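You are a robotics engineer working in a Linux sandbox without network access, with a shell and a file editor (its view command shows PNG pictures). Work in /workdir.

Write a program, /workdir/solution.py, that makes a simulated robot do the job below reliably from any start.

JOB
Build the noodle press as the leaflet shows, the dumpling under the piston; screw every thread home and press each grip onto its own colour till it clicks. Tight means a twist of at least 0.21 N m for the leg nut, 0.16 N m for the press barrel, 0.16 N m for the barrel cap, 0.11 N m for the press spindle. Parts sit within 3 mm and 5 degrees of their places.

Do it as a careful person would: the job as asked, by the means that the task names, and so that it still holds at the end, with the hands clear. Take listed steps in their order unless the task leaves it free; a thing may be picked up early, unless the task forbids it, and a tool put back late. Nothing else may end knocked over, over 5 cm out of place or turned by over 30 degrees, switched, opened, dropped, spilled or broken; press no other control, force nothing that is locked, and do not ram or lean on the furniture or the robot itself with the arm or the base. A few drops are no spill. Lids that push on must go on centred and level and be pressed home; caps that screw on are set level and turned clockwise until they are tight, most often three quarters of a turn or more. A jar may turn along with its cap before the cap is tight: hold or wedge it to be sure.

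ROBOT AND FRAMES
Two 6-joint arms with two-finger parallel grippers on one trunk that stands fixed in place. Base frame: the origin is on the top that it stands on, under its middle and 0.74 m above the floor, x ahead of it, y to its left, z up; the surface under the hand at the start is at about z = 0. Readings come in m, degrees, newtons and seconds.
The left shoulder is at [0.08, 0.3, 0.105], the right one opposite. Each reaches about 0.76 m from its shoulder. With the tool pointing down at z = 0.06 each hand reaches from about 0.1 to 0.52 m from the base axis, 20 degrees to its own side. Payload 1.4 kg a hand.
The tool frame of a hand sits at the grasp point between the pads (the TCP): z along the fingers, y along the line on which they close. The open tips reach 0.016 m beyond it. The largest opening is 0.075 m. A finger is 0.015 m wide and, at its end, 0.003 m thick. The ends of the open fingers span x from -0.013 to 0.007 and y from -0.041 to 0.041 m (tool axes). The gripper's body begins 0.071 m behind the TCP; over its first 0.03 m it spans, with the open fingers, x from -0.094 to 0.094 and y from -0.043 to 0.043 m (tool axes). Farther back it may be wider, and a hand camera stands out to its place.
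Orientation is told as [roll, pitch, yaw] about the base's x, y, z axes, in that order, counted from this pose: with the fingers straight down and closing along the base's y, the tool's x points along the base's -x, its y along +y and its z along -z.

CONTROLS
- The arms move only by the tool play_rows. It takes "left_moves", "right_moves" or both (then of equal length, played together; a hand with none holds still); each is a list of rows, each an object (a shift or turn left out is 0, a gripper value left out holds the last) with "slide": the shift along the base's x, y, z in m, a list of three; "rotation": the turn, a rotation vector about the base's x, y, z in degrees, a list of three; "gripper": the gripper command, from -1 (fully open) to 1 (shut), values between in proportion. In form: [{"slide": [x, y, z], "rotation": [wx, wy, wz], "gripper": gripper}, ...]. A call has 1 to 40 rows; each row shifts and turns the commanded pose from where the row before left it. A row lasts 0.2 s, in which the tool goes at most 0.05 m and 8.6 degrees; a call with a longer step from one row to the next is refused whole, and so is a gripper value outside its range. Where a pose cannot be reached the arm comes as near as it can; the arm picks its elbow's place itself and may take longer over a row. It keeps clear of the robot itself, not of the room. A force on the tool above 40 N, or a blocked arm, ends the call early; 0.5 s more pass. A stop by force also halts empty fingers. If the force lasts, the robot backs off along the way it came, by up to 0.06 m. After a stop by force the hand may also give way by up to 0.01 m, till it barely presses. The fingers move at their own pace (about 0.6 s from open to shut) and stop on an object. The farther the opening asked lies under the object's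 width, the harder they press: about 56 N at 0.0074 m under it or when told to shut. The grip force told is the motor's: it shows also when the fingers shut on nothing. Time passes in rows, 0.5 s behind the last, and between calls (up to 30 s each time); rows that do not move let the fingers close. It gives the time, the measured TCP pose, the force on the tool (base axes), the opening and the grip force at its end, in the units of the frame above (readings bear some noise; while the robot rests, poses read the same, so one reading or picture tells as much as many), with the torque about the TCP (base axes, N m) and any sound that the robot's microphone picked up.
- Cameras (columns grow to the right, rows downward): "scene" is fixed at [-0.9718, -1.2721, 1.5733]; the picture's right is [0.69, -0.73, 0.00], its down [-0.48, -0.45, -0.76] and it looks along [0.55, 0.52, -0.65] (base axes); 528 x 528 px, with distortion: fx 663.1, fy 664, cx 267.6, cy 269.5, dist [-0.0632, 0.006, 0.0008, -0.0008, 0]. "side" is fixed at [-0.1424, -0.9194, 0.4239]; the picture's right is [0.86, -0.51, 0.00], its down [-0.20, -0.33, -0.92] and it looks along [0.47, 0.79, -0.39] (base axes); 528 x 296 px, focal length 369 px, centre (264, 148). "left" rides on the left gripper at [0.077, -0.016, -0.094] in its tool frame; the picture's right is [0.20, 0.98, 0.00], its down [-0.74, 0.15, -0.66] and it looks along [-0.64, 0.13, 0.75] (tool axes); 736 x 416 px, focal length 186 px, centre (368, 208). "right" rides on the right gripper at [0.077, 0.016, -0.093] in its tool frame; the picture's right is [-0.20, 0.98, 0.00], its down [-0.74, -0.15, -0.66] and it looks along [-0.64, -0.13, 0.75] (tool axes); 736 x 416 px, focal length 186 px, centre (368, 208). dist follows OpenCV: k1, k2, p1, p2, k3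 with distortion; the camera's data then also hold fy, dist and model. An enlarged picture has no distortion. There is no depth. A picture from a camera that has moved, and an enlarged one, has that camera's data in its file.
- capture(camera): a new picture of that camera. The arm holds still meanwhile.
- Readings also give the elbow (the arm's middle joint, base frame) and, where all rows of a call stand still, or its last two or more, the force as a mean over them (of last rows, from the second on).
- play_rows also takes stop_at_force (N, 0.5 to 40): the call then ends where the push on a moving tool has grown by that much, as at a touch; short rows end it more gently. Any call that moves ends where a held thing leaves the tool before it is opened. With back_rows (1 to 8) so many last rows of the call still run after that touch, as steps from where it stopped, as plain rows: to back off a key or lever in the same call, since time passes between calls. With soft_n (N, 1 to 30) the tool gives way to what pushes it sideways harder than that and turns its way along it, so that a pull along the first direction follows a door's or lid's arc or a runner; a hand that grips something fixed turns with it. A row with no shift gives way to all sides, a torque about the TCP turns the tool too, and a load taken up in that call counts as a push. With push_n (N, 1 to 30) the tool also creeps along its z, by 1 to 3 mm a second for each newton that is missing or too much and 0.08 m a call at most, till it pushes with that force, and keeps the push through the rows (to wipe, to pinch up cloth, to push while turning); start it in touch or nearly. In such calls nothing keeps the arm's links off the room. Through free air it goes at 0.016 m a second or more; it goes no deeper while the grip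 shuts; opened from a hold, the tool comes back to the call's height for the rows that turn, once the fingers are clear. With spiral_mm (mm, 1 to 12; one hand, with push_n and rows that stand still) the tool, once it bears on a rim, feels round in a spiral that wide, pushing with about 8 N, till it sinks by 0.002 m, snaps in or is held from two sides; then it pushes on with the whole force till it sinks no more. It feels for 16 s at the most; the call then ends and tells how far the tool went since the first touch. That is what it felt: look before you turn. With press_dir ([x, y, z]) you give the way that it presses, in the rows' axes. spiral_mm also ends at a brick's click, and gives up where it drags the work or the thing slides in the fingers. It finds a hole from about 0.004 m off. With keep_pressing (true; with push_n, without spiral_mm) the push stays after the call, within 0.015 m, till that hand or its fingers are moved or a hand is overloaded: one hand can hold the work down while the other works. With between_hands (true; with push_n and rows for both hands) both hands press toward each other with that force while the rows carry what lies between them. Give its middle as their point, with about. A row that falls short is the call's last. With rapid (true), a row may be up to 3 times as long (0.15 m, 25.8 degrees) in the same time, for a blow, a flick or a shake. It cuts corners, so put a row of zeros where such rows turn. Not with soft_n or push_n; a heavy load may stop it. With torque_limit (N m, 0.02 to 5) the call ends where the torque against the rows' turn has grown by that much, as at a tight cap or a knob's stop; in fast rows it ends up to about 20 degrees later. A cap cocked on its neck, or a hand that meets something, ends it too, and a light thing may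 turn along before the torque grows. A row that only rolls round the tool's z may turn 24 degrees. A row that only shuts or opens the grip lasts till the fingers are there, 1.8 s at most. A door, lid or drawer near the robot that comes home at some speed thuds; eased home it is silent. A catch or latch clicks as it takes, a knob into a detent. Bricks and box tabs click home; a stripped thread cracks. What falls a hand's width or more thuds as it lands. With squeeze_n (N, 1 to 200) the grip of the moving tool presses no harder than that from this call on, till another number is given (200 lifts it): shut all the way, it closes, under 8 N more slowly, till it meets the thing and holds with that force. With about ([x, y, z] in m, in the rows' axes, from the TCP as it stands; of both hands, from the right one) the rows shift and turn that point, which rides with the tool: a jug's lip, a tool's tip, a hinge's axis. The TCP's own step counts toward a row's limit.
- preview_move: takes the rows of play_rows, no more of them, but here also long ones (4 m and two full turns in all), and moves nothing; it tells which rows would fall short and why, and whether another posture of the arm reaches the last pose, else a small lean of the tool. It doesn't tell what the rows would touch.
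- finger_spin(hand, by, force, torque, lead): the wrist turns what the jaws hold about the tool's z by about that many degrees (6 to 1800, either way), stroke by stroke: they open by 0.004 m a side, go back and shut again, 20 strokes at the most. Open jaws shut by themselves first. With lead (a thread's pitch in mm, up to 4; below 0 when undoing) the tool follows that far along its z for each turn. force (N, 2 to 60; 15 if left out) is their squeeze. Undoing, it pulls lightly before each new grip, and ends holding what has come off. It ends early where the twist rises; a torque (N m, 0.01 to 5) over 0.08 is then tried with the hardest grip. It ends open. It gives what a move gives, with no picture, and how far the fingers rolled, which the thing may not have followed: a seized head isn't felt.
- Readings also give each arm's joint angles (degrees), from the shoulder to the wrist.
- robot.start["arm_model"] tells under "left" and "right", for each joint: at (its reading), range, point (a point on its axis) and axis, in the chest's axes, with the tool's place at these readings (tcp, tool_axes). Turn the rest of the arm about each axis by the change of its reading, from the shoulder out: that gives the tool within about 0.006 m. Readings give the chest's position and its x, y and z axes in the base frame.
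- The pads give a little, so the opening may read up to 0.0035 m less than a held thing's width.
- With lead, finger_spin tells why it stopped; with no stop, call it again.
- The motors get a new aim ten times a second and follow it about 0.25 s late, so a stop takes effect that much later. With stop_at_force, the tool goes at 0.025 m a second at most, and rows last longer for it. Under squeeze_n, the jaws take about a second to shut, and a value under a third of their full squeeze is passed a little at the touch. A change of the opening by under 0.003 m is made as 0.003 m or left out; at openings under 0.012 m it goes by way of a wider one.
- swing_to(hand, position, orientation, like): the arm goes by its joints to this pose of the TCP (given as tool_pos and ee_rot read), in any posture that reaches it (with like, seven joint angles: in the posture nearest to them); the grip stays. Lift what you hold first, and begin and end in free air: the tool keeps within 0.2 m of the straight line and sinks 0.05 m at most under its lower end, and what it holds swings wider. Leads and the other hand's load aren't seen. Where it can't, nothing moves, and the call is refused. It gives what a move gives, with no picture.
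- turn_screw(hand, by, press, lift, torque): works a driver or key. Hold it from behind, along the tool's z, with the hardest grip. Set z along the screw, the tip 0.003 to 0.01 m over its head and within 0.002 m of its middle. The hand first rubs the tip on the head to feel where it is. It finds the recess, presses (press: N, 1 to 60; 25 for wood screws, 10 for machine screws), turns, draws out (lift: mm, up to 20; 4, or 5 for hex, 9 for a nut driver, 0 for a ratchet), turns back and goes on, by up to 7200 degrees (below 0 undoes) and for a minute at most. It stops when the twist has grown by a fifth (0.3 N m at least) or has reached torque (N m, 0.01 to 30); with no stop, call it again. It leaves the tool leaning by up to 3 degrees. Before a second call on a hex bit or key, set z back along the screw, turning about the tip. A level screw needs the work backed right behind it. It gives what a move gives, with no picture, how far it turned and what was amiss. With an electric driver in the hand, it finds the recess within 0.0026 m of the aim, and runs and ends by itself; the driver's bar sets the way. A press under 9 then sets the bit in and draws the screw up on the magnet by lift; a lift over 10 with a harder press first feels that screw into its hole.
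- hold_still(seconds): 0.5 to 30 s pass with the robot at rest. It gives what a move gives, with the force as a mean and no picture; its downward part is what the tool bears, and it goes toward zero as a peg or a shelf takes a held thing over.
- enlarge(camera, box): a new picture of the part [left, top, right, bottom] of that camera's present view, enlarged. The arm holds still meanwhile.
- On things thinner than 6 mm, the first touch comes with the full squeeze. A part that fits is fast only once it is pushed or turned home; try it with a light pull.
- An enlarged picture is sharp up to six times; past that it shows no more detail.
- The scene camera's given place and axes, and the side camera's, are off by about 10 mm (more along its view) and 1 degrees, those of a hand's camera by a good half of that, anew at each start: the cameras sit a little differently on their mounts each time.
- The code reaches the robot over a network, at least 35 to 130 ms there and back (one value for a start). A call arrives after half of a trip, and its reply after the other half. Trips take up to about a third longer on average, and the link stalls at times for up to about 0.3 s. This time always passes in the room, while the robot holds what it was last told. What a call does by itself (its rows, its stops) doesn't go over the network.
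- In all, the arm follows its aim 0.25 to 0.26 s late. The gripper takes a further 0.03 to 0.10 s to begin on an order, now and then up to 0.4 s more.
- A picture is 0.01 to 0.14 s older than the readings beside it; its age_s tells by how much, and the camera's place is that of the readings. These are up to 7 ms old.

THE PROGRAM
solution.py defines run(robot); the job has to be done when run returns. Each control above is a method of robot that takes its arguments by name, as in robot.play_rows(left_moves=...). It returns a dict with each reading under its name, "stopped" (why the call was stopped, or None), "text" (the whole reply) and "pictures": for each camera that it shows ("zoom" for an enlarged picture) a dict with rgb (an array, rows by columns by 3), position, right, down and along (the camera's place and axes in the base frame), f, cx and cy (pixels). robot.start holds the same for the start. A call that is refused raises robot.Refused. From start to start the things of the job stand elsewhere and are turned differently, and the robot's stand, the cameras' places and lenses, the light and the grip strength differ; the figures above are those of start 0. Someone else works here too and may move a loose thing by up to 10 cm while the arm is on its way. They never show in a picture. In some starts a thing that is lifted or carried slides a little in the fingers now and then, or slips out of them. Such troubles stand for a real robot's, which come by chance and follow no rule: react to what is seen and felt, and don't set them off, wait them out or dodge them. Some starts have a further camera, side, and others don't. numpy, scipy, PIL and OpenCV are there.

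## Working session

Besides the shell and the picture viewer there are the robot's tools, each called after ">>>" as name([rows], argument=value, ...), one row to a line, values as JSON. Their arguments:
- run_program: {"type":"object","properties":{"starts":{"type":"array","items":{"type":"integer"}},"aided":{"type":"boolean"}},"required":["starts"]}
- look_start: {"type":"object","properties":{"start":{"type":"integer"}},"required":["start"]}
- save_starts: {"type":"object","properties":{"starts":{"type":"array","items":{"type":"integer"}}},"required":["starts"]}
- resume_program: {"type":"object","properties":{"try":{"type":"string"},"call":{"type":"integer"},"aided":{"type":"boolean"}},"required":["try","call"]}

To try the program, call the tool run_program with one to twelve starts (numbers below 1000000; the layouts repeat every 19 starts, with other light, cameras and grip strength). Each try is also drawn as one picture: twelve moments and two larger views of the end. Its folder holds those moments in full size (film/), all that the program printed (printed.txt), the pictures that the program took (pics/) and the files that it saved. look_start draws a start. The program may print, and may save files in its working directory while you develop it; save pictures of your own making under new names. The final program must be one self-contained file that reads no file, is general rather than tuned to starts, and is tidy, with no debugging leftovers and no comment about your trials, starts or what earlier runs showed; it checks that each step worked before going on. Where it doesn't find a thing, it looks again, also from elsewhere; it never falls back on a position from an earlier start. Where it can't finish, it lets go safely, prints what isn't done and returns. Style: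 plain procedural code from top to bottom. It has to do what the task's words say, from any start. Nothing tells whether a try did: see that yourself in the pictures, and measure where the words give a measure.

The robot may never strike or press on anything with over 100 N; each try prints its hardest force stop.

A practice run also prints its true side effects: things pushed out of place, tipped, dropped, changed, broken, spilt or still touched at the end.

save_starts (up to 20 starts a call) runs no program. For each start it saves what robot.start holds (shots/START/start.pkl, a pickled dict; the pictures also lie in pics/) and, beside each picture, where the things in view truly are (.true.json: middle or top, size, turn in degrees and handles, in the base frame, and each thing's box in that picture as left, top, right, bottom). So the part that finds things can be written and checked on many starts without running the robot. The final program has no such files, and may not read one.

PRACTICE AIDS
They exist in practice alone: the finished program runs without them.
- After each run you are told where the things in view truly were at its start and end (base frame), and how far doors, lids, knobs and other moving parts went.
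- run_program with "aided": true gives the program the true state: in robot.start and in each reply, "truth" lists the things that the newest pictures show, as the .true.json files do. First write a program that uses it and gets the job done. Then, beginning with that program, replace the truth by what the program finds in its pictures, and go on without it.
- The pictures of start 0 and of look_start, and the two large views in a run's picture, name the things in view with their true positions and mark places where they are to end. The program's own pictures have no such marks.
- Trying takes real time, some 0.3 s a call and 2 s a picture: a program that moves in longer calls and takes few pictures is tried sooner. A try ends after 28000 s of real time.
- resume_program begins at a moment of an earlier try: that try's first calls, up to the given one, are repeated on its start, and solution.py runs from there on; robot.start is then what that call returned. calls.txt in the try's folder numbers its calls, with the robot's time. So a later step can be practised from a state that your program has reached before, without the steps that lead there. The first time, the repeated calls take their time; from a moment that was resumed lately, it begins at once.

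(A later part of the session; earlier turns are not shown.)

```bash
cd /workdir && cat src/p1_arm.py src/p2_shapes.py src/p3_belief.py
```

```text
"""Builds the noodle press of the leaflet with two arms and their hand cameras.

One Kalman filter holds the arms' calibration and the pose of every part. It is fed by
fitting the parts' edges in the hand cameras' pictures. Lengths are in m, angles in radians.
"""

import cv2
import numpy as np
from scipy.spatial import ConvexHull
from scipy.spatial.transform import Rotation

DEG = np.pi / 180
MM = 0.001
UP = np.array([0.0, 0.0, 1.0])
SIDES = ("left", "right")
OTHER = {"left": "right", "right": "left"}
chance = np.random.default_rng(1)


# ---------------------------------------------------------------- poses

def turn(vector):
    return Rotation.from_rotvec(vector).as_matrix()


def turn_vector(axes):
    return Rotation.from_matrix(axes).as_rotvec()


def pose(position=(0, 0, 0), axes=np.eye(3)):
    position = np.asarray(position, float)
    frame = np.zeros(np.broadcast_shapes(position.shape[:-1], axes.shape[:-2]) + (4, 4))
    frame[..., :3, :3], frame[..., :3, 3], frame[..., 3, 3] = axes, position, 1
    return frame


def spin(axis, angle):
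    """The turn about the x, y or z axis (0, 1, 2) as a pose."""
    frame = np.zeros(np.shape(angle) + (4, 4)) + np.eye(4)
    a, b = (axis + 1) % 3, (axis + 2) % 3
    frame[..., a, a] = frame[..., b, b] = np.cos(angle)
    frame[..., b, a], frame[..., a, b] = np.sin(angle), -np.sin(angle)
    return frame


def raised(height):
    return pose(np.multiply.outer(height, UP))


def inverse(frame):
    axes = np.swapaxes(frame[..., :3, :3], -1, -2)
    return pose(-(axes @ frame[..., :3, 3:])[..., 0], axes)


def apply(frame, points):
    points = np.asarray(points, float)
    shift = frame[..., None, :3, 3] if points.ndim > 1 else frame[..., :3, 3]
    return points @ np.swapaxes(frame[..., :3, :3], -1, -2) + shift


def nudge(twist):
    return pose(twist[..., :3], turn(twist[..., 3:]))


def twist_of(frame):
    return np.concatenate([frame[..., :3, 3], turn_vector(frame[..., :3, :3])], axis=-1)


def adjoint(frame):
    """Carries a small motion given in the frame's own axes over to its parent's."""
    result = np.zeros((6, 6))
    result[:3, :3] = result[3:, 3:] = frame[:3, :3]
    result[:3, 3:] = np.cross(frame[:3, 3], frame[:3, :3].T).T
    return result


def between(first, last, shares):
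    """Poses on the straight way from one pose to another."""
    return first @ nudge(np.multiply.outer(shares, twist_of(inverse(first) @ last)))


def length(vectors):
    return np.linalg.norm(vectors, axis=-1)


def lean(frame):
    return np.arccos(np.clip(frame[..., 2, 2], -1, 1))


def heading(frame):
    return np.arctan2(frame[..., 1, 0], frame[..., 0, 0])


# ---------------------------------------------------------------- the arms as they are drawn

ROOT = {"left": np.array([0.06, 0.3, 0.105]), "right": np.array([0.06, -0.3, 0.105])}
LINKS = np.array([[0, 0, 0], [0.02, 0, 0], [0, 0, 0.264], [0.245, 0, 0.06], [0, 0, -0.074], [0, 0, 0]])
LINK_MASS = np.array([0, 1.4, 0.95, 0.4, 0.35, 0.6])
LINK_MIDDLE = np.array([[0, 0, 0], [0, 0, 0.132], [0.13, 0, 0.05], [0, 0, -0.06], [0, 0, -0.01], [0, 0, -0.07]])
JOINT_AXIS = (2, 1, 1, 1, 0, 2)
JOINT_LOW = np.array([-140, -86, -86, -176, -86, -116]) * DEG
JOINT_HIGH = np.array([140, 116, 83, -3, 86, 116]) * DEG
DOWNWARD = spin(1, np.pi)
WRIST_TO_TOOL = pose([-0.044, 0, -0.1663]) @ DOWNWARD
WIDEST = 0.075


def chain(joints):
    """The six links' frames and the tool's, seen from the arm's root."""
    frames = [np.eye(4)]
    for index in range(6):
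        frames.append(frames[-1] @ pose(LINKS[index]) @ spin(JOINT_AXIS[index], joints[..., index]))
    return np.stack(frames[1:] + [frames[-1] @ WRIST_TO_TOOL], axis=-3)


def solve_chain(tool):
    """The joint angles for tool poses seen from the arm's root; NaN where they are too far."""
    wrist = tool @ inverse(WRIST_TO_TOOL)
    swing = np.arctan2(wrist[..., 1, 3], wrist[..., 0, 3])
    local = spin(2, -swing) @ wrist
    pitch = np.arctan2(local[..., 0, 2], local[..., 2, 2])
    tilt = -np.arcsin(np.clip(local[..., 1, 2], -1, 1))
    roll = np.arctan2(local[..., 1, 0], local[..., 1, 1])
    out = local[..., 0, 3] - LINKS[1, 0] - LINKS[4, 2] * np.sin(pitch)
    up = local[..., 2, 3] - LINKS[4, 2] * np.cos(pitch)
    upper, fore, span = LINKS[2, 2], length(LINKS[3]), np.hypot(out, up)
    span = np.where((span > 0.08) & (span < upper + fore - 0.004), span, np.nan)
    shoulder = np.arctan2(out, up) - np.arccos((upper**2 + span**2 - fore**2) / (2 * upper * span))
    elbow = np.arccos((span**2 - upper**2 - fore**2) / (2 * upper * fore)) - np.arctan2(LINKS[3, 0], LINKS[3, 2])
    return np.stack([swing, shoulder, elbow, pitch - shoulder - elbow, tilt, roll], axis=-1)


def joint_room(joints):
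    """How far the nearest joint is from its stop; below zero for what can't be reached."""
    return np.nan_to_num(np.minimum(joints - JOINT_LOW, JOINT_HIGH - joints).min(axis=-1), nan=-9.0)


def gravity_torques(joints):
    frames = chain(joints)[..., :6, :, :]
    middles = (frames[..., :3, :3] @ LINK_MIDDLE[..., None])[..., 0] + frames[..., :3, 3]
    torques = []
    for index, axis in enumerate(JOINT_AXIS):
        lever = LINK_MASS[index:] @ (middles[..., index:, :] - frames[..., index, None, :3, 3])
        torques.append((np.cross(lever, -9.81 * UP) * frames[..., index, :3, axis]).sum(axis=-1))
    return np.stack(torques, axis=-1)


def camera_mount(side):
    mirror = 1 if side == "left" else -1
    right, along = np.array([0.2028 * mirror, 0.9792, 0]), np.array([-0.6428, 0.1332 * mirror, 0.7544])
    axes = Rotation.from_matrix(np.c_[right, np.cross(along, right), along]).as_matrix()
    return pose([0.0775, -0.016 * mirror, -0.093], axes)


# ---------------------------------------------------------------- shapes, drawn in mm

def edge(points):
    """Samples along a line of points: rows of a place and the step to the next one."""
    points = np.asarray(points, float) * MM
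    return np.c_[(points[1:] + points[:-1]) / 2, np.diff(points, axis=0)]


def line(first, last):
    return edge(np.linspace(first, last, 2 + int(3 * length(np.subtract(last, first)) ** 0.5)))


def arc(radius, height, at=(0, 0), span=(0, 360)):
    count = 2 + int(5 * (radius * (span[1] - span[0]) * DEG) ** 0.5)
    angles = np.linspace(*span, count) * DEG
    radius = radius / np.cos((angles[1] - angles[0]) / 2)
    return edge(np.c_[at[0] + radius * np.cos(angles), at[1] + radius * np.sin(angles), np.full(count, height)])


def oblong(half_x, half_y, height, at=(0, 0)):
    return [(at[0] + a * half_x, at[1] + b * half_y, height) for a, b in ((1, 1), (-1, 1), (-1, -1), (1, -1))]


def ring_of(corners):
    return [line(a, b) for a, b in zip(corners, corners[1:] + corners[:1])]


def turned(profile, rims=(), walls=(), at=(0, 0)):
    """A round piece from its (radius, height) profile; its rims and the walls above some show as edges."""
    skins = [np.array([*at, *a, *b]) * MM for a, b in zip(profile, profile[1:])]
    angles = np.arange(0, 360, 22.5) * DEG
    hull = [(at[0] + r * np.cos(a), at[1] + r * np.sin(a), z) for r, z in profile for a in angles]
    return {"skins": skins, "walls": [skins[index] for index in walls], "hulls": [np.array(hull) * MM],
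            "edges": [arc(*profile[index], at) for index in rims]}


def solid(corners):
    return {"solids": [np.array(corners) * MM], "hulls": [np.array(corners) * MM]}


def block(half_x, half_y, bottom, top, at=(0, 0), shown=""):
    low, high = oblong(half_x, half_y, bottom, at), oblong(half_x, half_y, top, at)
    edges = {"top": ring_of(high), "bottom": ring_of(low), "sides": [line(a, b) for a, b in zip(low, high)]}
    return solid(low + high) | {"edges": [one for word in shown.split() for one in edges[word]]}


def three_times(*pieces):
    """The pieces, drawn along x, once for each leg of the press."""
    copies = []
    for frame in spin(2, LEG_ANGLES):
        for piece in pieces:
            copy = {key: [apply(frame, one) for one in piece.get(key, [])] for key in ("solids", "hulls")}
            copy["edges"] = [np.c_[apply(frame, one[:, :3]), apply(frame, one[:, 3:])] for one in piece.get("edges", [])]
            copy["skins"] = [np.r_[frame[:2, :2] @ one[:2], one[2:]] for one in piece.get("skins", [])]
            copies.append(copy)
    return copies


def faces_of(corners):
    return np.unique(ConvexHull(corners).equations.round(6), axis=0)


def shape(colour, repeats, *pieces):
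    """A part of that colour which looks the same so many times in a turn about its z; 0 if it is round."""
    model = {key: [one for piece in pieces for one in piece.get(key, [])]
             for key in ("edges", "walls", "skins", "solids", "hulls")}
    corners = np.unique(np.vstack(model["hulls"]).round(5), axis=0)
    middle = (corners.min(axis=0) + corners.max(axis=0)) / 2
    return model | {"colour": colour, "repeats": repeats, "corners": corners, "middle": middle,
                    "radius": length(corners - middle).max(), "girth": length(corners[:, :2]).max(),
                    "skins": np.reshape(model["skins"], (-1, 6)), "solids": [faces_of(one) for one in model["solids"]]}


def grip_shape(colour):
    return shape(colour, 0, turned([(4, 20), (4, 0), (10.2, 0), (10.2, 26), (8.3, 28), (0, 28)], (1, 2, 3, 4), (2,)))


LEG_ANGLES = np.array([90, 210, 330]) * DEG
RACK_SLOTS = (79, 29, -21, -81)
PIN_X = {"red": -42, "green": 42}
SHAPES = {
    "base": shape(
        "dark", 3,
        turned([(100, 0), (100, 12), (98.5, 14), (47, 14), (46, 17.5), (42.5, 17.5), (42, 14), (0, 14)], (0, 2, 5)),
        *three_times(block(11.4, 11.4, 14, 36, (80, 0), "top sides"), {"edges": ring_of(oblong(7.3, 7.3, 36, (80, 0)))})),
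    "dish": shape("pale", 0, turned([(0, 0), (38, 0), (55.7, 28), (36, 2), (0, 2)], (1, 2), (1,))),
    "leg": shape(
        "pale", 4, block(7, 7, 0, 70.4, shown="top sides"), turned([(4, 70.4), (4, 95), (3, 96), (0, 96)], (2,), (0,))),
    "plate": shape(
        "red", 3,
        turned([(20.7, 0), (35, 0), (35, 10), (31, 10), (31, 17), (27.6, 17), (27.6, 5), (20.7, 5), (20.7, 0)], (4, 5)),
        *three_times(
            block(23.5, 13, 0, 10, (56.5, 0)), turned([(13, 0), (13, 10), (5, 10), (5, 0), (13, 0)], (2,), at=(80, 0)),
            {"edges": [one for z in (0, 10) for one in (
                arc(13, z, (80, 0), (-90, 90)), arc(35, z, span=(25, 95)),
                line((36, 13, z), (80, 13, z)), line((36, -13, z), (80, -13, z)))]})),
    "nut": shape("brass", 0, turned([(4.2, 0), (9, 0), (9, 4), (13.8, 4), (13.8, 13.7), (4.2, 14), (4.2, 0)], (3, 4, 5), (3,))),
    "die": shape("pale", 0, turned([(0, 0), (27, 0), (27, 15), (24.5, 15), (24.5, 3), (0, 3)], (1, 2, 3), (1,))),
    "barrel": shape("brass", 0, turned(
        [(31.5, 0), (35.7, 0), (35.7, 15), (27.5, 22), (27.5, 78), (24.7, 78), (24.7, 15), (31.5, 15), (31.5, 0)],
        (1, 2, 4, 5), (1, 3))),
    "dumpling": shape(
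        "pale", 0, turned([(0, 0), (16.4, 0), (21, 8), (21, 28), (16.4, 36), (0, 36)], (1, 2, 3, 4), (1, 2, 3))),
    "piston": shape(
        "pale", 0, turned([(0, 0), (24, 0), (24, 10), (8, 10), (8, 29), (7, 30), (0, 30)], (1, 2, 5), (1, 3))),
    "cap": shape("brass", 0, turned(
        [(28, 0), (31, 0), (31, 13), (15.6, 13), (15.6, 27), (6.2, 27), (6.2, 10), (28, 10), (28, 0)], (1, 2, 4, 5), (1, 3))),
    "spindle": shape(
        "pale", 1, block(52, 8, 54, 60.5, shown="top bottom"), turned([(0, 0), (6, 0), (6, 54)], (), (1,)),
        *[turned([(7.2, 60.5), (7.2, 62), (3.7, 62), (3.7, 79), (0, 79)], (1, 3), (2,), (x, 0)) for x in PIN_X.values()]),
    "red grip": grip_shape("red"),
    "green grip": grip_shape("green"),
    "rack": shape(
        "brown", 2, block(30, 105, 0, 6, shown="top"), *[block(15.5, 15.5, 6, 28, (0, y), "top") for y in RACK_SLOTS]),
    "leaflet": shape(
        "pale", 1, solid([(x, y, z) for y in (-213, 213) for x, z in ((0, 0), (157, 266), (190, 0))]),
        {"edges": ring_of([(0, -213, 3), (0, 213, 3), (157, 213, 266), (157, -213, 266)])}),
    "pole": shape("dark", 0, turned([(47, 0), (47, 100), (30, 110), (30, 380), (90, 420), (90, 600)])),
}
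FINGER = faces_of(np.array(
    [(x, y, z) for x, z, thick in ((7.5, 16, 3), (-7, 16, 3), (-62, -40, 18), (-62, -60, 24), (7.5, -60, 24))
     for y in (0, thick)]) * MM)


def finger_balls():
    """Balls (x, y, z, radius) that fill the finger on the tool's +y side when the hand is shut."""
    balls = []
    for z, radius in ((14, 2), (9, 2.3), (3, 3), (-5, 4), (-15, 5.5), (-28, 8), (-44, 11)):
        back = z - 21 + 1.3 * radius
        balls += [(x, radius, z, radius) for x in np.linspace(7 - radius, back, 3 + int((7 - back) / (3 * radius)))]
    return np.array(balls + [(x, 12, -58, 13) for x in (-4, -30, -56, -82)]) * MM


FINGER_BALLS = finger_balls()
PALM_BALLS = np.array([(x, y, -75, 16) for x in (-82, -57, -32, -7) for y in (-29, 0, 29)]
                      + [(-44, 0, z, 36) for z in (-105, -135, -165)] + [(-78, 0, -98, 20)]) * MM
CAMERA_BALLS = np.array([(10, 0, -118, 16), (45, 0, -115, 16), (85, -16, -108, 20), (85, 16, -108, 20)]) * MM
ARM_BALLS = {
    0: np.array([(0, 0, -60, 55), (10, 0, 0, 55)]) * MM,
    1: np.array([(0, 0, z, 42) for z in (70, 120, 170, 220, 264)]) * MM,
    2: np.array([(20, 0, 50, 42)] + [(x, 0, 60, 36) for x in (70, 115, 160, 205, 245)]) * MM,
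    3: np.array([(0, 0, -40, 42), (20, 0, -74, 42), (-20, 0, -74, 42)]) * MM,
}


def hand_balls(gap):
    finger = FINGER_BALLS + [0, gap / 2, 0, 0]
    return np.vstack([finger, finger * [1, -1, 1, 1], PALM_BALLS, CAMERA_BALLS])


def moved_balls(frames, balls):
    centres = apply(frames, balls[:, :3])
    return np.concatenate([centres, np.broadcast_to(balls[:, 3:], centres.shape[:-1] + (1,))], axis=-1)


def distance_to(model, points):
    """From points in a part's frame to its surface."""
    nearest = np.full(len(points), 9.0)
    for faces in model["solids"]:
        nearest = np.minimum(nearest, (points @ faces[:, :3].T + faces[:, 3]).max(axis=1))
    for x, y, r0, z0, r1, z1 in model["skins"]:
        r, z = np.hypot(points[:, 0] - x, points[:, 1] - y) - r0, points[:, 2] - z0
        share = np.clip((r * (r1 - r0) + z * (z1 - z0)) / ((r1 - r0) ** 2 + (z1 - z0) ** 2), 0, 1)
        nearest = np.minimum(nearest, np.hypot(r - share * (r1 - r0), z - share * (z1 - z0)))
    return nearest


def behind_solid(faces, eye, rays, ends, swell=-0.2 * MM):
    slopes = rays @ faces[:, :3].T + 1e-12
    crossings = (swell - faces[:, 3] - faces[:, :3] @ eye) / slopes
    entry = np.where(slopes < 0, crossings, 0).max(axis=1)
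    return entry < np.minimum(np.where(slopes > 0, crossings, 9).min(axis=1), ends)


def behind_part(model, eye, points):
    """Which points a part hides from the eye, all in the part's frame."""
    rays = points - eye
    ends = 1 - 1.2 * MM / length(rays)
    hidden = np.zeros(len(points), bool)
    for faces in model["solids"]:
        hidden |= behind_solid(faces, eye, rays, ends)
    with np.errstate(all="ignore"):
        for x, y, r0, z0, r1, z1 in model["skins"]:
            start = eye - [x, y, 0]
            if z0 == z1:
                share = (z0 - start[2]) / rays[:, 2]
                r = length(start[:2] + share[:, None] * rays[:, :2])
                hidden |= (share > 0) & (share < ends) & (r >= min(r0, r1)) & (r < max(r0, r1) - 0.2 * MM)
                continue
            slope = (r1 - r0) / (z1 - z0)
            r = r0 - 0.2 * MM + slope * (start[2] - z0)
            a = rays[:, 0] ** 2 + rays[:, 1] ** 2 - (slope * rays[:, 2]) ** 2
            b = rays[:, :2] @ start[:2] - r * slope * rays[:, 2]
            root = np.sqrt(b * b - a * (start[:2] @ start[:2] - r * r))
            for share in ((-b - root) / a, (-b + root) / a):
                z = start[2] + share * rays[:, 2]
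                hidden |= (share > 0) & (share < ends) & (z > min(z0, z1)) & (z < max(z0, z1))
    return hidden


def behind_balls(balls, eye, points):
    rays, offsets = points - eye, balls[:, :3] - eye
    along = rays @ offsets.T / length(rays)[:, None]
    across = length(offsets) ** 2 - along**2
    return ((along > 0) & (along < length(rays)[:, None]) & (across < balls[:, 3] ** 2)).any(axis=1)


def outline(model, eye):
    """The edge samples of a part as seen from the eye, and the number of the edge that each lies on."""
    edges = list(model["edges"])
    for x, y, r0, z0, r1, z1 in model["walls"]:
        cosine = (r0 + (r1 - r0) / (z1 - z0) * (eye[2] - z0)) / np.hypot(eye[0] - x, eye[1] - y)
        if abs(cosine) < 0.999:
            for angle in np.arctan2(eye[1] - y, eye[0] - x) + np.arccos(cosine) * np.array([-1, 1]):
                ends = [np.array([x + r * np.cos(angle), y + r * np.sin(angle), z]) / MM for r, z in ((r0, z0), (r1, z1))]
                edges.append(line(*ends))
    return np.vstack(edges), np.repeat(np.arange(len(edges)), [len(one) for one in edges])


# ---------------------------------------------------------------- what is believed

SLOTS = 36
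DRIFT = np.array([0.45 * MM] * 3 + [0.1 * DEG] * 3)
FIXED = np.full(6, 1e-6)
belief = {"value": {}, "parent": {}, "slot": {}, "cover": np.zeros((6 * SLOTS, 6 * SLOTS))}
parts = {}
arms = {side: {} for side in SIDES}


def spread(sideways, upward, tilt, yaw):
    """Standard deviations of a pose along and about its own axes, given in mm and degrees."""
    return np.array([sideways * MM, sideways * MM, upward * MM, tilt * DEG, tilt * DEG, yaw * DEG])


def slot(name):
    first = 6 * belief["slot"].setdefault(name, len(belief["slot"]))
    return slice(first, first + 6)


def believe(name, value, deviations, parent=None):
    """Sets a pose, or six numbers, afresh."""
    belief["value"][name], belief["parent"][name] = value, parent
    cover, own = belief["cover"], slot(name)
    cover[own, :] = cover[:, own] = 0
    cover[own, own] = np.diag(np.square(deviations))


def doubt(name, deviations, axes=np.eye(3)):
    """Allows for a part having moved by about so much along and about axes given in its own frame."""
    turning = adjoint(pose(axes=axes))
    belief["cover"][slot(name), slot(name)] += turning @ np.diag(np.square(deviations)) @ turning.T


def doubt_arm(side):
    """Forgets an arm's calibration, but for its joints' offsets as a first guess."""
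    unknown = {
        "root": (pose(ROOT[side]), spread(8, 6, 0.6, 1)),
        "offsets": (belief["value"].get(side + " offsets", np.zeros(6)) * [0, 0, 0, 1, 1, 0], np.array([1, 1, 1.5, 3, 3, 3]) * DEG),
        "sag": (np.array([0, 0.05, 0.05, 0.4, 0.4, 0]) * DEG, np.array([0, 0.06, 0.08, 0.3, 0.3, 0.3]) * DEG),
        "play": (np.zeros(6), np.array([0.05, 0.1, 0.1, 0.1, 0.1, 0.1]) * DEG),
        "drift": (np.eye(4), DRIFT),
        "camera": (camera_mount(side), spread(4, 4, 0.5, 0.5)),
    }
    for key, (value, deviations) in unknown.items():
        believe(f"{side} {key}", value, deviations, side if key == "camera" else None)


def note_joints(side, joints):
    """The part of the arm's error that no model explains is renewed as the arm moves."""
    arm, own = arms[side], slot(side + " drift")
    step = joints - arm.get("joints", joints)
    kept = np.exp(-length(step) / 0.7)
    belief["value"][side + " drift"] = nudge(kept * twist_of(belief["value"][side + " drift"]))
    belief["cover"][own, :] *= kept
    belief["cover"][:, own] *= kept
    doubt(side + " drift", DRIFT * np.sqrt(1 - kept**2))
    arm["joints"], arm["slack"] = joints, np.clip(arm.get("slack", 0) + step / (0.15 * DEG), -1, 1)


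def error_terms(side, joints):
    torques = gravity_torques(joints)
    loaded = np.where([0, 1, 1, 1, 1, 0], np.tanh(torques / 0.05), arms[side]["slack"])
    return {"offsets": np.ones(6), "sag": torques, "play": loaded}


def joint_errors(side, joints):
    return sum(belief["value"][f"{side} {key}"] * term for key, term in error_terms(side, joints).items())


def true_chain(side, joints):
    """Where the links and the tool truly are when the joints read so."""
    frames = belief["value"][side + " root"] @ chain(joints + joint_errors(side, joints))
    frames[..., 6, :, :] = frames[..., 6, :, :] @ belief["value"][side + " drift"]
    return frames


def joints_for(side, tool):
    """The joint readings at which the tool is truly at these poses."""
    value = belief["value"]
    joints = solve_chain(inverse(value[side + " root"]) @ tool @ inverse(value[side + " drift"]))
    return joints - joint_errors(side, joints - joint_errors(side, joints))


def where(name):
    """The pose of a part, a camera or (by its side) a tool in the world, whose z is 0 on the table."""
    if name is None:
        return np.eye(4)
    if name in SIDES:
        return true_chain(name, arms[name]["joints"])[6]
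    return where(belief["parent"][name]) @ belief["value"][name]


def sensitivity(name):
    """How that pose moves in the world with each number of the belief."""
    result = np.zeros((6, 6 * SLOTS))
    if name in SIDES:
        joints = arms[name]["joints"]
        frames = true_chain(name, joints)
        axes = np.array([adjoint(frame)[:, 3 + axis] for frame, axis in zip(frames, JOINT_AXIS)]).T
        for key, term in error_terms(name, joints).items():
            result[:, slot(f"{name} {key}")] = axes * term
        result[:, slot(name + " root")] = adjoint(belief["value"][name + " root"])
        result[:, slot(name + " drift")] = adjoint(frames[6])
    elif name is not None:
        result = sensitivity(belief["parent"][name])
        result[:, slot(name)] = adjoint(where(name))
    return result


def relative_sensitivity(name, reference):
    return adjoint(inverse(where(name))) @ (sensitivity(name) - sensitivity(reference))


def deviations_of(name, reference=None):
    rows = relative_sensitivity(name, reference)
    return np.sqrt(np.abs(np.diag(rows @ belief["cover"] @ rows.T)))


def absorb(rows, root, found, left_over):
    """Takes in that a pose, whose spread was root @ root.T, is at root @ found with a spread left over."""
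    gain = np.linalg.solve(root, rows @ belief["cover"]).T
    belief["cover"] -= gain @ (np.eye(len(found)) - left_over) @ gain.T
    change = gain @ found
    for name, value in belief["value"].items():
        belief["value"][name] = value + change[slot(name)] if value.ndim == 1 else value @ nudge(change[slot(name)])


def constrain(name, reference, wanted, deviations):
    """Takes in that a part is at about this pose in the frame of the reference."""
    rows = relative_sensitivity(name, reference)
    root = np.linalg.cholesky(rows @ belief["cover"] @ rows.T + np.diag(np.square(deviations)))
    miss = twist_of(inverse(where(name)) @ where(reference) @ wanted)
    absorb(rows, root, np.linalg.solve(root, miss), np.zeros((6, 6)))


def attach(name, parent):
    """From now on the part moves with this parent."""
    change = np.eye(6 * SLOTS)
    change[slot(name)] = relative_sensitivity(name, parent)
    belief["value"][name], belief["parent"][name] = inverse(where(parent)) @ where(name), parent
    belief["cover"] = change @ belief["cover"] @ change.T


def kind_of(name):
    return name.rstrip(" 123")


def add_part(name, frame, deviations, parent=None):
    parts[name] = SHAPES[kind_of(name)]
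    believe(name, frame, deviations, parent)


def middle_of(name):
    return apply(where(name), parts[name]["middle"])


def arm_balls(side, joints, gap, links=(0, 1, 2, 3)):
    frames = true_chain(side, joints)
    balls = [moved_balls(frames[..., 6, :, :], hand_balls(gap))]
    return np.concatenate(balls + [moved_balls(frames[..., link, :, :], ARM_BALLS[link]) for link in links], axis=-2)
```

```bash
cd /workdir && cat src/p4_sight.py src/p5_motion.py
```

```text
# ---------------------------------------------------------------- fitting parts to pictures

EDGE_WAYS = 8


def hues(rgb):
    """For each pixel: how much redder than green, greener than blue and how bright it is."""
    red, green, blue = np.moveaxis(np.log(cv2.GaussianBlur(rgb, (0, 0), 0.8).astype(np.float32) + 6), -1, 0)
    return np.dstack([red - green, green - blue, (red + green + blue) / 3])


def colour_masks(rgb, table):
    warm, yellow, bright = np.moveaxis(hues(rgb) - table, -1, 0)
    red, green = (warm > 0.35) & (yellow < 0.08), warm < -0.3
    brown = (warm > 0.3) & (yellow < 1.3 * warm) & ~red
    brass = (yellow > 0.4) & ~brown & ~green
    strong = red | green | brown | brass
    dark = (bright < -0.7) & (yellow < 0) & ~strong
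    return {"red": red, "green": green, "brown": brown, "brass": brass, "dark": dark, "warm": red | brown | brass,
            "pale": ((yellow < -0.08) | dark | (bright > 0.3)) & ~strong}


def prepare(side, shot):
    """A picture with its colours and, for each direction, the distance from every pixel to an edge that runs so."""
    image = cv2.GaussianBlur(np.log(shot["rgb"].astype(np.float32) + 25), (0, 0), 0.8)
    dx, dy = (cv2.Sobel(image, cv2.CV_32F, *order, scale=1 / 8) for order in ((1, 0), (0, 1)))
    xx, xy, yy = ((a * b).mean(axis=2) for a, b in ((dx, dx), (dx, dy), (dy, dy)))
    strength, angle = np.sqrt(xx + yy), 0.5 * np.arctan2(2 * xy, xx - yy)
    faint = max(0.012, 2.5 * np.median(strength))
    gradient = [(1000 * strength * f(angle)).astype(np.int16) for f in (np.cos, np.sin)]
    edges = cv2.Canny(*gradient, 1000 * faint, 1500 * faint, L2gradient=True) > 0
    distances = []
    for way in np.arange(EDGE_WAYS) * np.pi / EDGE_WAYS:
        runs_so = edges & (np.cos(2 * (angle - way)) > 0.7)
        distances.append(cv2.distanceTransform((~runs_so).astype(np.uint8), cv2.DIST_L2, 3))
    return {"side": side, "rgb": shot["rgb"], "image": image, "faint": faint, "distances": np.array(distances),
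            "f": shot["f"], "centre": np.array([shot["cx"], shot["cy"]]) - 0.5, "size": np.array(image.shape[1::-1]),
            "masks": colour_masks(shot["rgb"], arms[side]["table"])}


def pixels_of(picture, seen):
    """Where points given in the camera's frame show."""
    return picture["f"] * seen[..., :2] / np.maximum(seen[..., 2:], 1e-3) + picture["centre"]


def inside(picture, pixels, border=3):
    return ((pixels > border) & (pixels < picture["size"] - 1 - border)).all(axis=-1)


def hidden_by_robot(side, eye, points):
    hidden = np.zeros(len(points), bool)
    for arm in SIDES:
        balls = arm_balls(arm, arms[arm]["joints"], arms[arm]["gap"])[2 * len(FINGER_BALLS):]
        hidden |= behind_balls(balls[length(balls[:, :3] - eye) > balls[:, 3] + 0.03], eye, points)
        for mirror in (1, -1):
            into = pose([0, -arms[arm]["gap"] / 2, 0]) @ np.diag([1, mirror, 1, 1]) @ inverse(where(arm))
            start = apply(into, eye)
            hidden |= behind_solid(FINGER, start, apply(into, points) - start, 0.995, 1.0 * MM)
    return hidden


def hidden_by_parts(eye, points, skip=()):
    hidden = np.zeros(len(points), bool)
    for name, model in parts.items():
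        frame = where(name)
        ball = np.r_[apply(frame, model["middle"]), model["radius"]]
        behind = behind_balls(ball[None], eye, eye + 9 * (points - eye)) & ~hidden
        if name not in skip and behind.any():
            hidden[behind] = behind_part(model, apply(inverse(frame), eye), apply(inverse(frame), points[behind]))
    return hidden


def visible_edges(name, picture):
    frame, camera = where(name), where(picture["side"] + " camera")
    samples, numbers = outline(parts[name], apply(inverse(frame), camera[:3, 3]))
    points = apply(frame, samples[:, :3])
    shown = inside(picture, pixels_of(picture, apply(inverse(camera), points)))
    if shown.any():
        shown[shown] = ~(hidden_by_robot(picture["side"], camera[:3, 3], points[shown])
                         | hidden_by_parts(camera[:3, 3], points[shown]))
    return samples[shown], np.unique(numbers[shown], return_inverse=True)[1]


def project_edges(picture, frame, samples):
    """The samples' pixels, normals, spacing, pixels a metre, and how they move along the normals with the pose."""
    seen, steps = apply(frame, samples[:, :3]), samples[:, 3:] @ frame[:3, :3].T
    slants, scale = seen[:, :2] / seen[:, 2:], picture["f"] / seen[:, 2]
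    steps = (steps[:, :2] - slants * steps[:, 2:]) * scale[:, None]
    spacing = length(steps) + 1e-9
    normals = np.c_[-steps[:, 1], steps[:, 0]] / spacing[:, None]
    pushes = (np.c_[normals, -(normals * slants).sum(axis=1)] * scale[:, None]) @ frame[:3, :3]
    return pixels_of(picture, seen), normals, spacing, scale, np.c_[pushes, np.cross(samples[:, :3], pushes)]


def spots_of(picture, pixels):
    spots = np.clip(np.round(pixels).astype(int), 0, picture["size"] - 1)
    return spots[..., 1], spots[..., 0]


def colour_distances(picture, colour):
    """How far each pixel lies off that colour; pale things mirror the room, so any colour may be theirs."""
    if colour == "pale":
        return np.zeros(picture["size"][::-1], np.float32)
    mask = picture["masks"][{"green": "green", "dark": "pale"}.get(colour, "warm")]
    return np.maximum(cv2.distanceTransform((~mask).astype(np.uint8), cv2.DIST_L2, 3) - 2, 0)


def edge_distances(picture, pixels, normals, off_colour):
    ways = np.round(np.arctan2(normals[:, 1], normals[:, 0]) * EDGE_WAYS / np.pi).astype(int) % EDGE_WAYS
    spots = spots_of(picture, pixels)
    return np.where(inside(picture, pixels, 0), picture["distances"][(ways, *spots)] + off_colour[spots], 99)


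def nearest_edges(picture, pixels, normals, width):
    """The offset along each normal to the likeliest edge, and that edge's strength."""
    offsets = np.arange(-int(2.5 * width) - 3, int(2.5 * width) + 4)
    profiles = 0
    for aside in (-1.2, 0, 1.2):
        spots = (pixels + aside * normals[:, ::-1] * [1, -1])[:, None] + offsets[:, None] * normals[:, None]
        profiles = profiles + cv2.remap(picture["image"], spots.astype(np.float32), None, cv2.INTER_LINEAR,
                                        borderMode=cv2.BORDER_REPLICATE) / 3
    slopes = np.sqrt((((profiles[:, 2:] - profiles[:, :-2]) / 2) ** 2).mean(axis=2))
    before, peak, after = slopes[:, :-2], slopes[:, 1:-1], slopes[:, 2:]
    real = (peak >= before) & (peak > after) & (peak > 0.7 * picture["faint"])
    scores = real * np.minimum(peak, 0.08) ** 0.7 * np.exp(-0.5 * (offsets[2:-2] / width) ** 2)
    best = np.arange(len(pixels)), scores.argmax(axis=1)
    shift = 0.5 * (before - after)[best] / np.minimum((before - 2 * peak + after)[best], -1e-9)
    return offsets[2:-2][best[1]] + np.clip(shift, -0.5, 0.5), (peak * real)[best]


def search_edges(picture, frame, samples, root, off_colour):
    """The pose, as a multiple of its spread, that lays most samples on edges."""
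    samples = samples[::1 + len(samples) // 160]
    _, normals, spacing, scale, moves = project_edges(picture, frame, samples)
    weights = np.minimum(spacing, 6) / np.minimum(spacing, 6).sum()
    finest = max(1.0, 0.15 * MM * scale.mean())
    best, width = np.zeros(6), 1.5 * np.eye(6)
    for _ in range(12):
        reach = np.sqrt(weights @ length(moves @ root @ width) ** 2)
        if reach < finest:
            break
        tries = best + np.vstack([np.zeros(6), chance.normal(size=(500, 6))]) @ width.T
        pixels = pixels_of(picture, apply(frame @ nudge(tries @ root.T), samples[:, :3]))
        near = max(finest, reach / 6)
        scores = 1 / (1 + (edge_distances(picture, pixels, normals, off_colour) / near) ** 2) @ weights
        scores -= 0.5 * (off_colour[spots_of(picture, pixels)] > near) @ weights + 0.004 * length(tries) ** 2
        elite = tries[np.argsort(-scores)[:20]]
        best = elite[0]
        width = np.linalg.cholesky(0.7 * np.cov(elite.T) + 0.08 * width @ width.T)
    return best


def fit(name, picture):
    """Fits a part's edges to the picture within its present doubt; None where too little of it shows."""
    camera = picture["side"] + " camera"
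    samples, numbers = visible_edges(name, picture)
    if len(samples) < 20:
        return None
    frame, rows = inverse(where(camera)) @ where(name), relative_sensitivity(name, camera)
    if np.minimum(project_edges(picture, frame, samples)[2], 6).sum() < 50:
        return None
    blur = 0.05 * MM + 0.1 * length(frame[:3, 3]) / picture["f"]
    floor = np.repeat([blur, blur / parts[name]["radius"]], 3)
    depth = np.r_[inverse(frame)[:3, 3] - parts[name]["middle"], 0, 0, 0] * 0.25 * MM / parts[name]["girth"]
    root = np.linalg.cholesky(rows @ belief["cover"] @ rows.T + np.diag(floor**2) + np.outer(depth, depth))
    off_colour = colour_distances(picture, parts[name]["colour"])
    found = np.r_[search_edges(picture, frame, samples, root, off_colour), np.zeros(numbers.max() + 1)]
    for width in (3.0, 2.2, 1.7, 1.3, 1.3):
        pixels, normals, spacing, scale, moves = project_edges(picture, frame @ nudge(root @ found[:6]), samples)
        near = max(1.0, 0.17 * MM * scale.mean())
        offsets, strengths = nearest_edges(picture, pixels, normals, width * near)
        strengths *= off_colour[spots_of(picture, pixels + offsets[:, None] * normals)] < near
        biases = np.eye(numbers.max() + 1)[numbers] * (0.15 * MM * scale + 0.1)[:, None]
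        misses = offsets - biases @ found[6:]
        shown = np.minimum(spacing, 6) * inside(picture, pixels)
        weights = shown / 6 * np.minimum(strengths / 0.05, 1) / (1 + (misses / (0.5 * width * near)) ** 2) ** 2
        design = np.c_[moves @ root, biases]
        weighted = design.T * weights / (0.6 * near) ** 2
        cover = np.linalg.inv(weighted @ design + np.eye(len(found)))
        found = cover @ weighted @ (misses + design @ found)
    match = shown @ ((strengths > picture["faint"]) & (np.abs(offsets) < 1.2 * near)) / (shown.sum() + 1e-9)
    return {"match": match, "surprise": length(found[:6]), "extent": shown.sum(), "change": root @ found[:6],
            "update": (rows, root, found[:6], cover[:6, :6])}


def best_fit(name, picture, tries=3):
    return max(filter(None, (fit(name, picture) for _ in range(tries))), key=lambda result: result["match"], default=None)


def fit_loosely(name, picture, deviations):
    """A fit that allows for the part having shifted; its "loosened" tells the doubt that it needs."""
    before = belief["cover"].copy()
    doubt(name, deviations, where(name)[:3, :3].T)
    result = best_fit(name, picture, 2)
    loosened, belief["cover"] = belief["cover"], before
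    return result and result | {"loosened": loosened}


def track(name, picture):
    """Corrects the belief by one part in one picture and tells how well it matched; None if it doesn't show."""
    unsure = deviations_of(name, picture["side"] + " camera")[:3].max() > 2 * MM
    result = best_fit(name, picture, 4 if unsure else 1)
    if result is None:
        return None
    if (result["match"] < 0.6 or result["surprise"] > 4.5) and result["extent"] > 150:
        loose = fit_loosely(name, picture, spread(3, 0.3, 0.3, 1.5) if belief["parent"][name] is None else spread(2, 2, 2, 2))
        needed = result["match"] + (0.15 if result["surprise"] < 4.5 else -0.03)
        if loose and loose["match"] > max(needed, 0.5):
            result, belief["cover"] = loose, loose["loosened"]
    if result["match"] > (0.4 if result["extent"] > 200 else 0.6) and result["surprise"] < 5.5:
        absorb(*result["update"])
    return result["match"]


def track_all(picture, first=()):
    """Tracks the named parts, then the others from the largest in the picture down."""
    eye = where(picture["side"] + " camera")[:3, 3]
    others = [name for name in parts if parts[name]["edges"] and name not in first]
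    others.sort(key=lambda name: (name in ("leaflet", "rack"), length(middle_of(name) - eye) / parts[name]["radius"]))
    return {name: track(name, picture) for name in [*first, *others]}


# ---------------------------------------------------------------- moving

TRAVEL_ROOM = 0.018
rig = {}


def read_tool(reply, side):
    axes = Rotation.from_euler("xyz", reply[side + "_ee_rot"], degrees=True).as_matrix()
    return pose(reply[side + "_tool_pos"] - ROOT[side], axes) @ DOWNWARD


def note_reading(reply):
    for side in SIDES:
        arms[side]["read"] = read_tool(reply, side)
        arms[side]["gap"] = reply[side + "_finger_gap"]
        arms[side]["force"] = np.array(reply[side + "_wrist_force"])
        note_joints(side, solve_chain(arms[side]["read"]))


def order(control, **arguments):
    reply = getattr(rig["robot"], control)(**arguments)
    if "left_tool_pos" in reply:
        note_reading(reply)
    return reply


def held_by(side):
    return [name for name in parts if belief["parent"][name] == side]


def rows_through(side, tools, pace):
    """Rows along a fine path of read poses, at that share of the full speed, easing in and out."""
    tools = np.concatenate([arms[side]["read"][None], tools])
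    steps = twist_of(inverse(tools[:-1]) @ tools[1:])
    efforts = np.r_[0, np.cumsum(np.maximum(length(steps[:, :3]) / 0.048, length(steps[:, 3:]) / (8.3 * DEG)) + 1e-9)]
    count = int(np.ceil(efforts[-1] / pace + (1 if efforts[-1] > 0.6 * pace else 0)))
    shares = np.r_[0.5, np.ones(count - 2), 0.5] if count > 1 else np.ones(1)
    marks = np.interp(np.cumsum(shares) / shares.sum() * efforts[-1], efforts, np.arange(len(tools)))
    rows, last = [], tools[0]
    for mark in marks:
        index = min(int(mark), len(steps) - 1)
        tool = tools[index] @ nudge((mark - index) * steps[index])
        rows.append({"slide": (tool[:3, 3] - last[:3, 3]).tolist(),
                     "rotation": (turn_vector(tool[:3, :3] @ last[:3, :3].T) / DEG).tolist()})
        last = tool
    return rows


def play(side, joints, pace=1.0, rest=1, **options):
    """Sends the arm through these joint readings; tells why it was stopped, if it was."""
    tools = chain(np.atleast_2d(joints))[:, 6]
    if np.isnan(tools).any():
        return "out of reach"
    rows = rows_through(side, tools, pace) + [{"slide": [0, 0, 0]}] * rest
    for first in range(0, len(rows), 40):
        stopped = order("play_rows", **{side + "_moves": rows[first:first + 40]}, **options)["stopped"]
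        if stopped:
            return stopped
    return None


def slide_to(side, tool, pace=0.5, **options):
    """Takes the tool straight to a true pose."""
    return play(side, joints_for(side, between(where(side), tool, np.linspace(0, 1, 13)[1:])), pace, **options)


def read_way(side, way):
    """A true direction as the arm's readings count it."""
    here, there = chain(joints_for(side, pose(np.outer([0, 0.004], way)) @ where(side)))[:, 6, :3, 3]
    return np.nan_to_num((there - here) / length(there - here), nan=0.0).tolist()


def push(side, way, force, seconds, **options):
    """Feels its way along a direction till it bears with that force."""
    rows = [{"slide": [0, 0, 0]}] * min(40, round(seconds / 0.2))
    return order("play_rows", **{side + "_moves": rows}, push_n=force, press_dir=read_way(side, way), **options)


def set_gap(side, gap, **options):
    value = float(np.clip(1 - 2 * gap / WIDEST, -1, 1))
    return order("play_rows", **{side + "_moves": [{"gripper": value}]}, **options)


def clearance(side, joints, gap, load=None, skip=()):
    """The least distance between the arm, with a load of balls in its tool's frame, and anything else."""
    reachable = joint_room(joints) > 0
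    result = np.full(reachable.shape, -1.0)
    if not reachable.any():
        return result
    balls = arm_balls(side, joints[reachable], gap, links=(3, 2, 1))
    hand = len(hand_balls(gap))
    if load is not None:
        balls = np.concatenate([moved_balls(true_chain(side, joints[reachable])[:, 6], load), balls], axis=1)
        hand += len(load)
    centres, radii = balls[..., :3], balls[..., 3]
    wall = where("leaflet")[0, 3] + 0.19 if "leaflet" in parts else 0.45 + 0.55 * centres[..., 2]
    gaps = np.minimum(centres[..., 2] - rig["floor"], wall - centres[..., 0])
    for name, model in parts.items():
        if name not in skip and belief["parent"][name] != side:
            frame = where(name)
            near = length(centres - apply(frame, model["middle"])) < model["radius"] + radii + 0.035
            if near.any():
                gaps[near] = np.minimum(gaps[near], distance_to(model, apply(inverse(frame), centres[near])))
    other = arm_balls(OTHER[side], arms[OTHER[side]]["joints"], arms[OTHER[side]]["gap"])
    other = other[other[:, 3] > 0.004]
    for ball in other[(length(other[:, None, :3] - centres[:, ::8].reshape(-1, 3)) < 0.2).any(axis=1)]:
        gaps = np.minimum(gaps, length(centres - ball[:3]) - ball[3] - 0.02)
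    own = true_chain(side, joints[reachable])
    for link, link_balls in ((0, ARM_BALLS[0]), (1, ARM_BALLS[1][:3])):
        for ball in np.moveaxis(moved_balls(own[:, link], link_balls), 1, 0):
            gaps[:, :hand] = np.minimum(gaps[:, :hand], length(centres[:, :hand] - ball[:, None, :3]) - ball[:, 3:])
    result[reachable] = np.minimum((gaps - radii).min(axis=1), 0.035)
    return result


def load_balls(name, in_hand):
    samples = np.vstack(parts[name]["edges"])[::8, :3]
    points = apply(in_hand, np.vstack([parts[name]["corners"][::2], samples]))
    return np.c_[points, np.zeros(len(points))]


def load_of(side):
    return load_balls(held_by(side)[0], belief["value"][held_by(side)[0]]) if held_by(side) else None


def joint_line(first, last):
    return np.linspace(first, last, 2 + int(length((last - first) * [1, 1, 1, 0.6, 0.6, 0.4]) / 0.025))


def plan_way(side, goal):
    """Corners, in joint readings, of a free way to the goal; None where none is found."""
    start, gap, load = arms[side]["joints"], arms[side]["gap"], load_of(side)
    ends = np.array([start, goal])
    slack = clearance(side, np.clip(ends, JOINT_LOW + 1e-3, JOINT_HIGH - 1e-3), gap, load) - MM

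    def free(first, last):
        joints = np.clip(joint_line(first, last), JOINT_LOW + 1e-3, JOINT_HIGH - 1e-3)
        needed = np.minimum(TRAVEL_ROOM, (slack + 0.03 * length(joints[:, None] - ends)).min(axis=1))
        return all((clearance(side, joints[some], gap, load) >= needed[some]).all()
                   for some in (slice(None, None, 5), slice(None)))

    if free(start, goal):
        return [start, goal]
    vias = start + (goal - start) * chance.uniform(-0.1, 1.1, (500, 1))
    vias += (chance.normal(size=(500, 6)) * [0.25, 0.35, 0.35, 0.4, 0.3, 0.3] + [0, -0.3, -0.1, 0, 0, 0]) * chance.uniform(0.2, 1.5, (500, 1))
    vias = vias[(joint_room(vias) > 4 * DEG) & (clearance(side, vias, gap, load) > TRAVEL_ROOM + 0.005)]
    vias = vias[np.argsort(length(vias - start) + length(vias - goal))]
    from_start, to_goal = [], []
    for via in vias[:120]:
        leaves, arrives = free(start, via), free(via, goal)
        if leaves and arrives:
            return [start, via, goal]
        pairs = [(via, late) for late in to_goal] if leaves else [(early, via) for early in from_start] if arrives else []
        for early, late in pairs[:4]:
            if free(early, late):
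                return [start, early, late, goal]
        (from_start if leaves else to_goal if arrives else []).append(via)
    return None


def travel(side, goal):
    """Takes the arm around all known things to these joint readings; tells whether it arrived."""
    corners = plan_way(side, goal)
    if corners is None:
        return False
    for first, last in zip(corners, corners[1:]):
        if play(side, joint_line(first, last)[1:], 0.75 if held_by(side) else 1.0, rest=0):
            return False
    return length(arms[side]["joints"] - goal) < 6 * DEG
```

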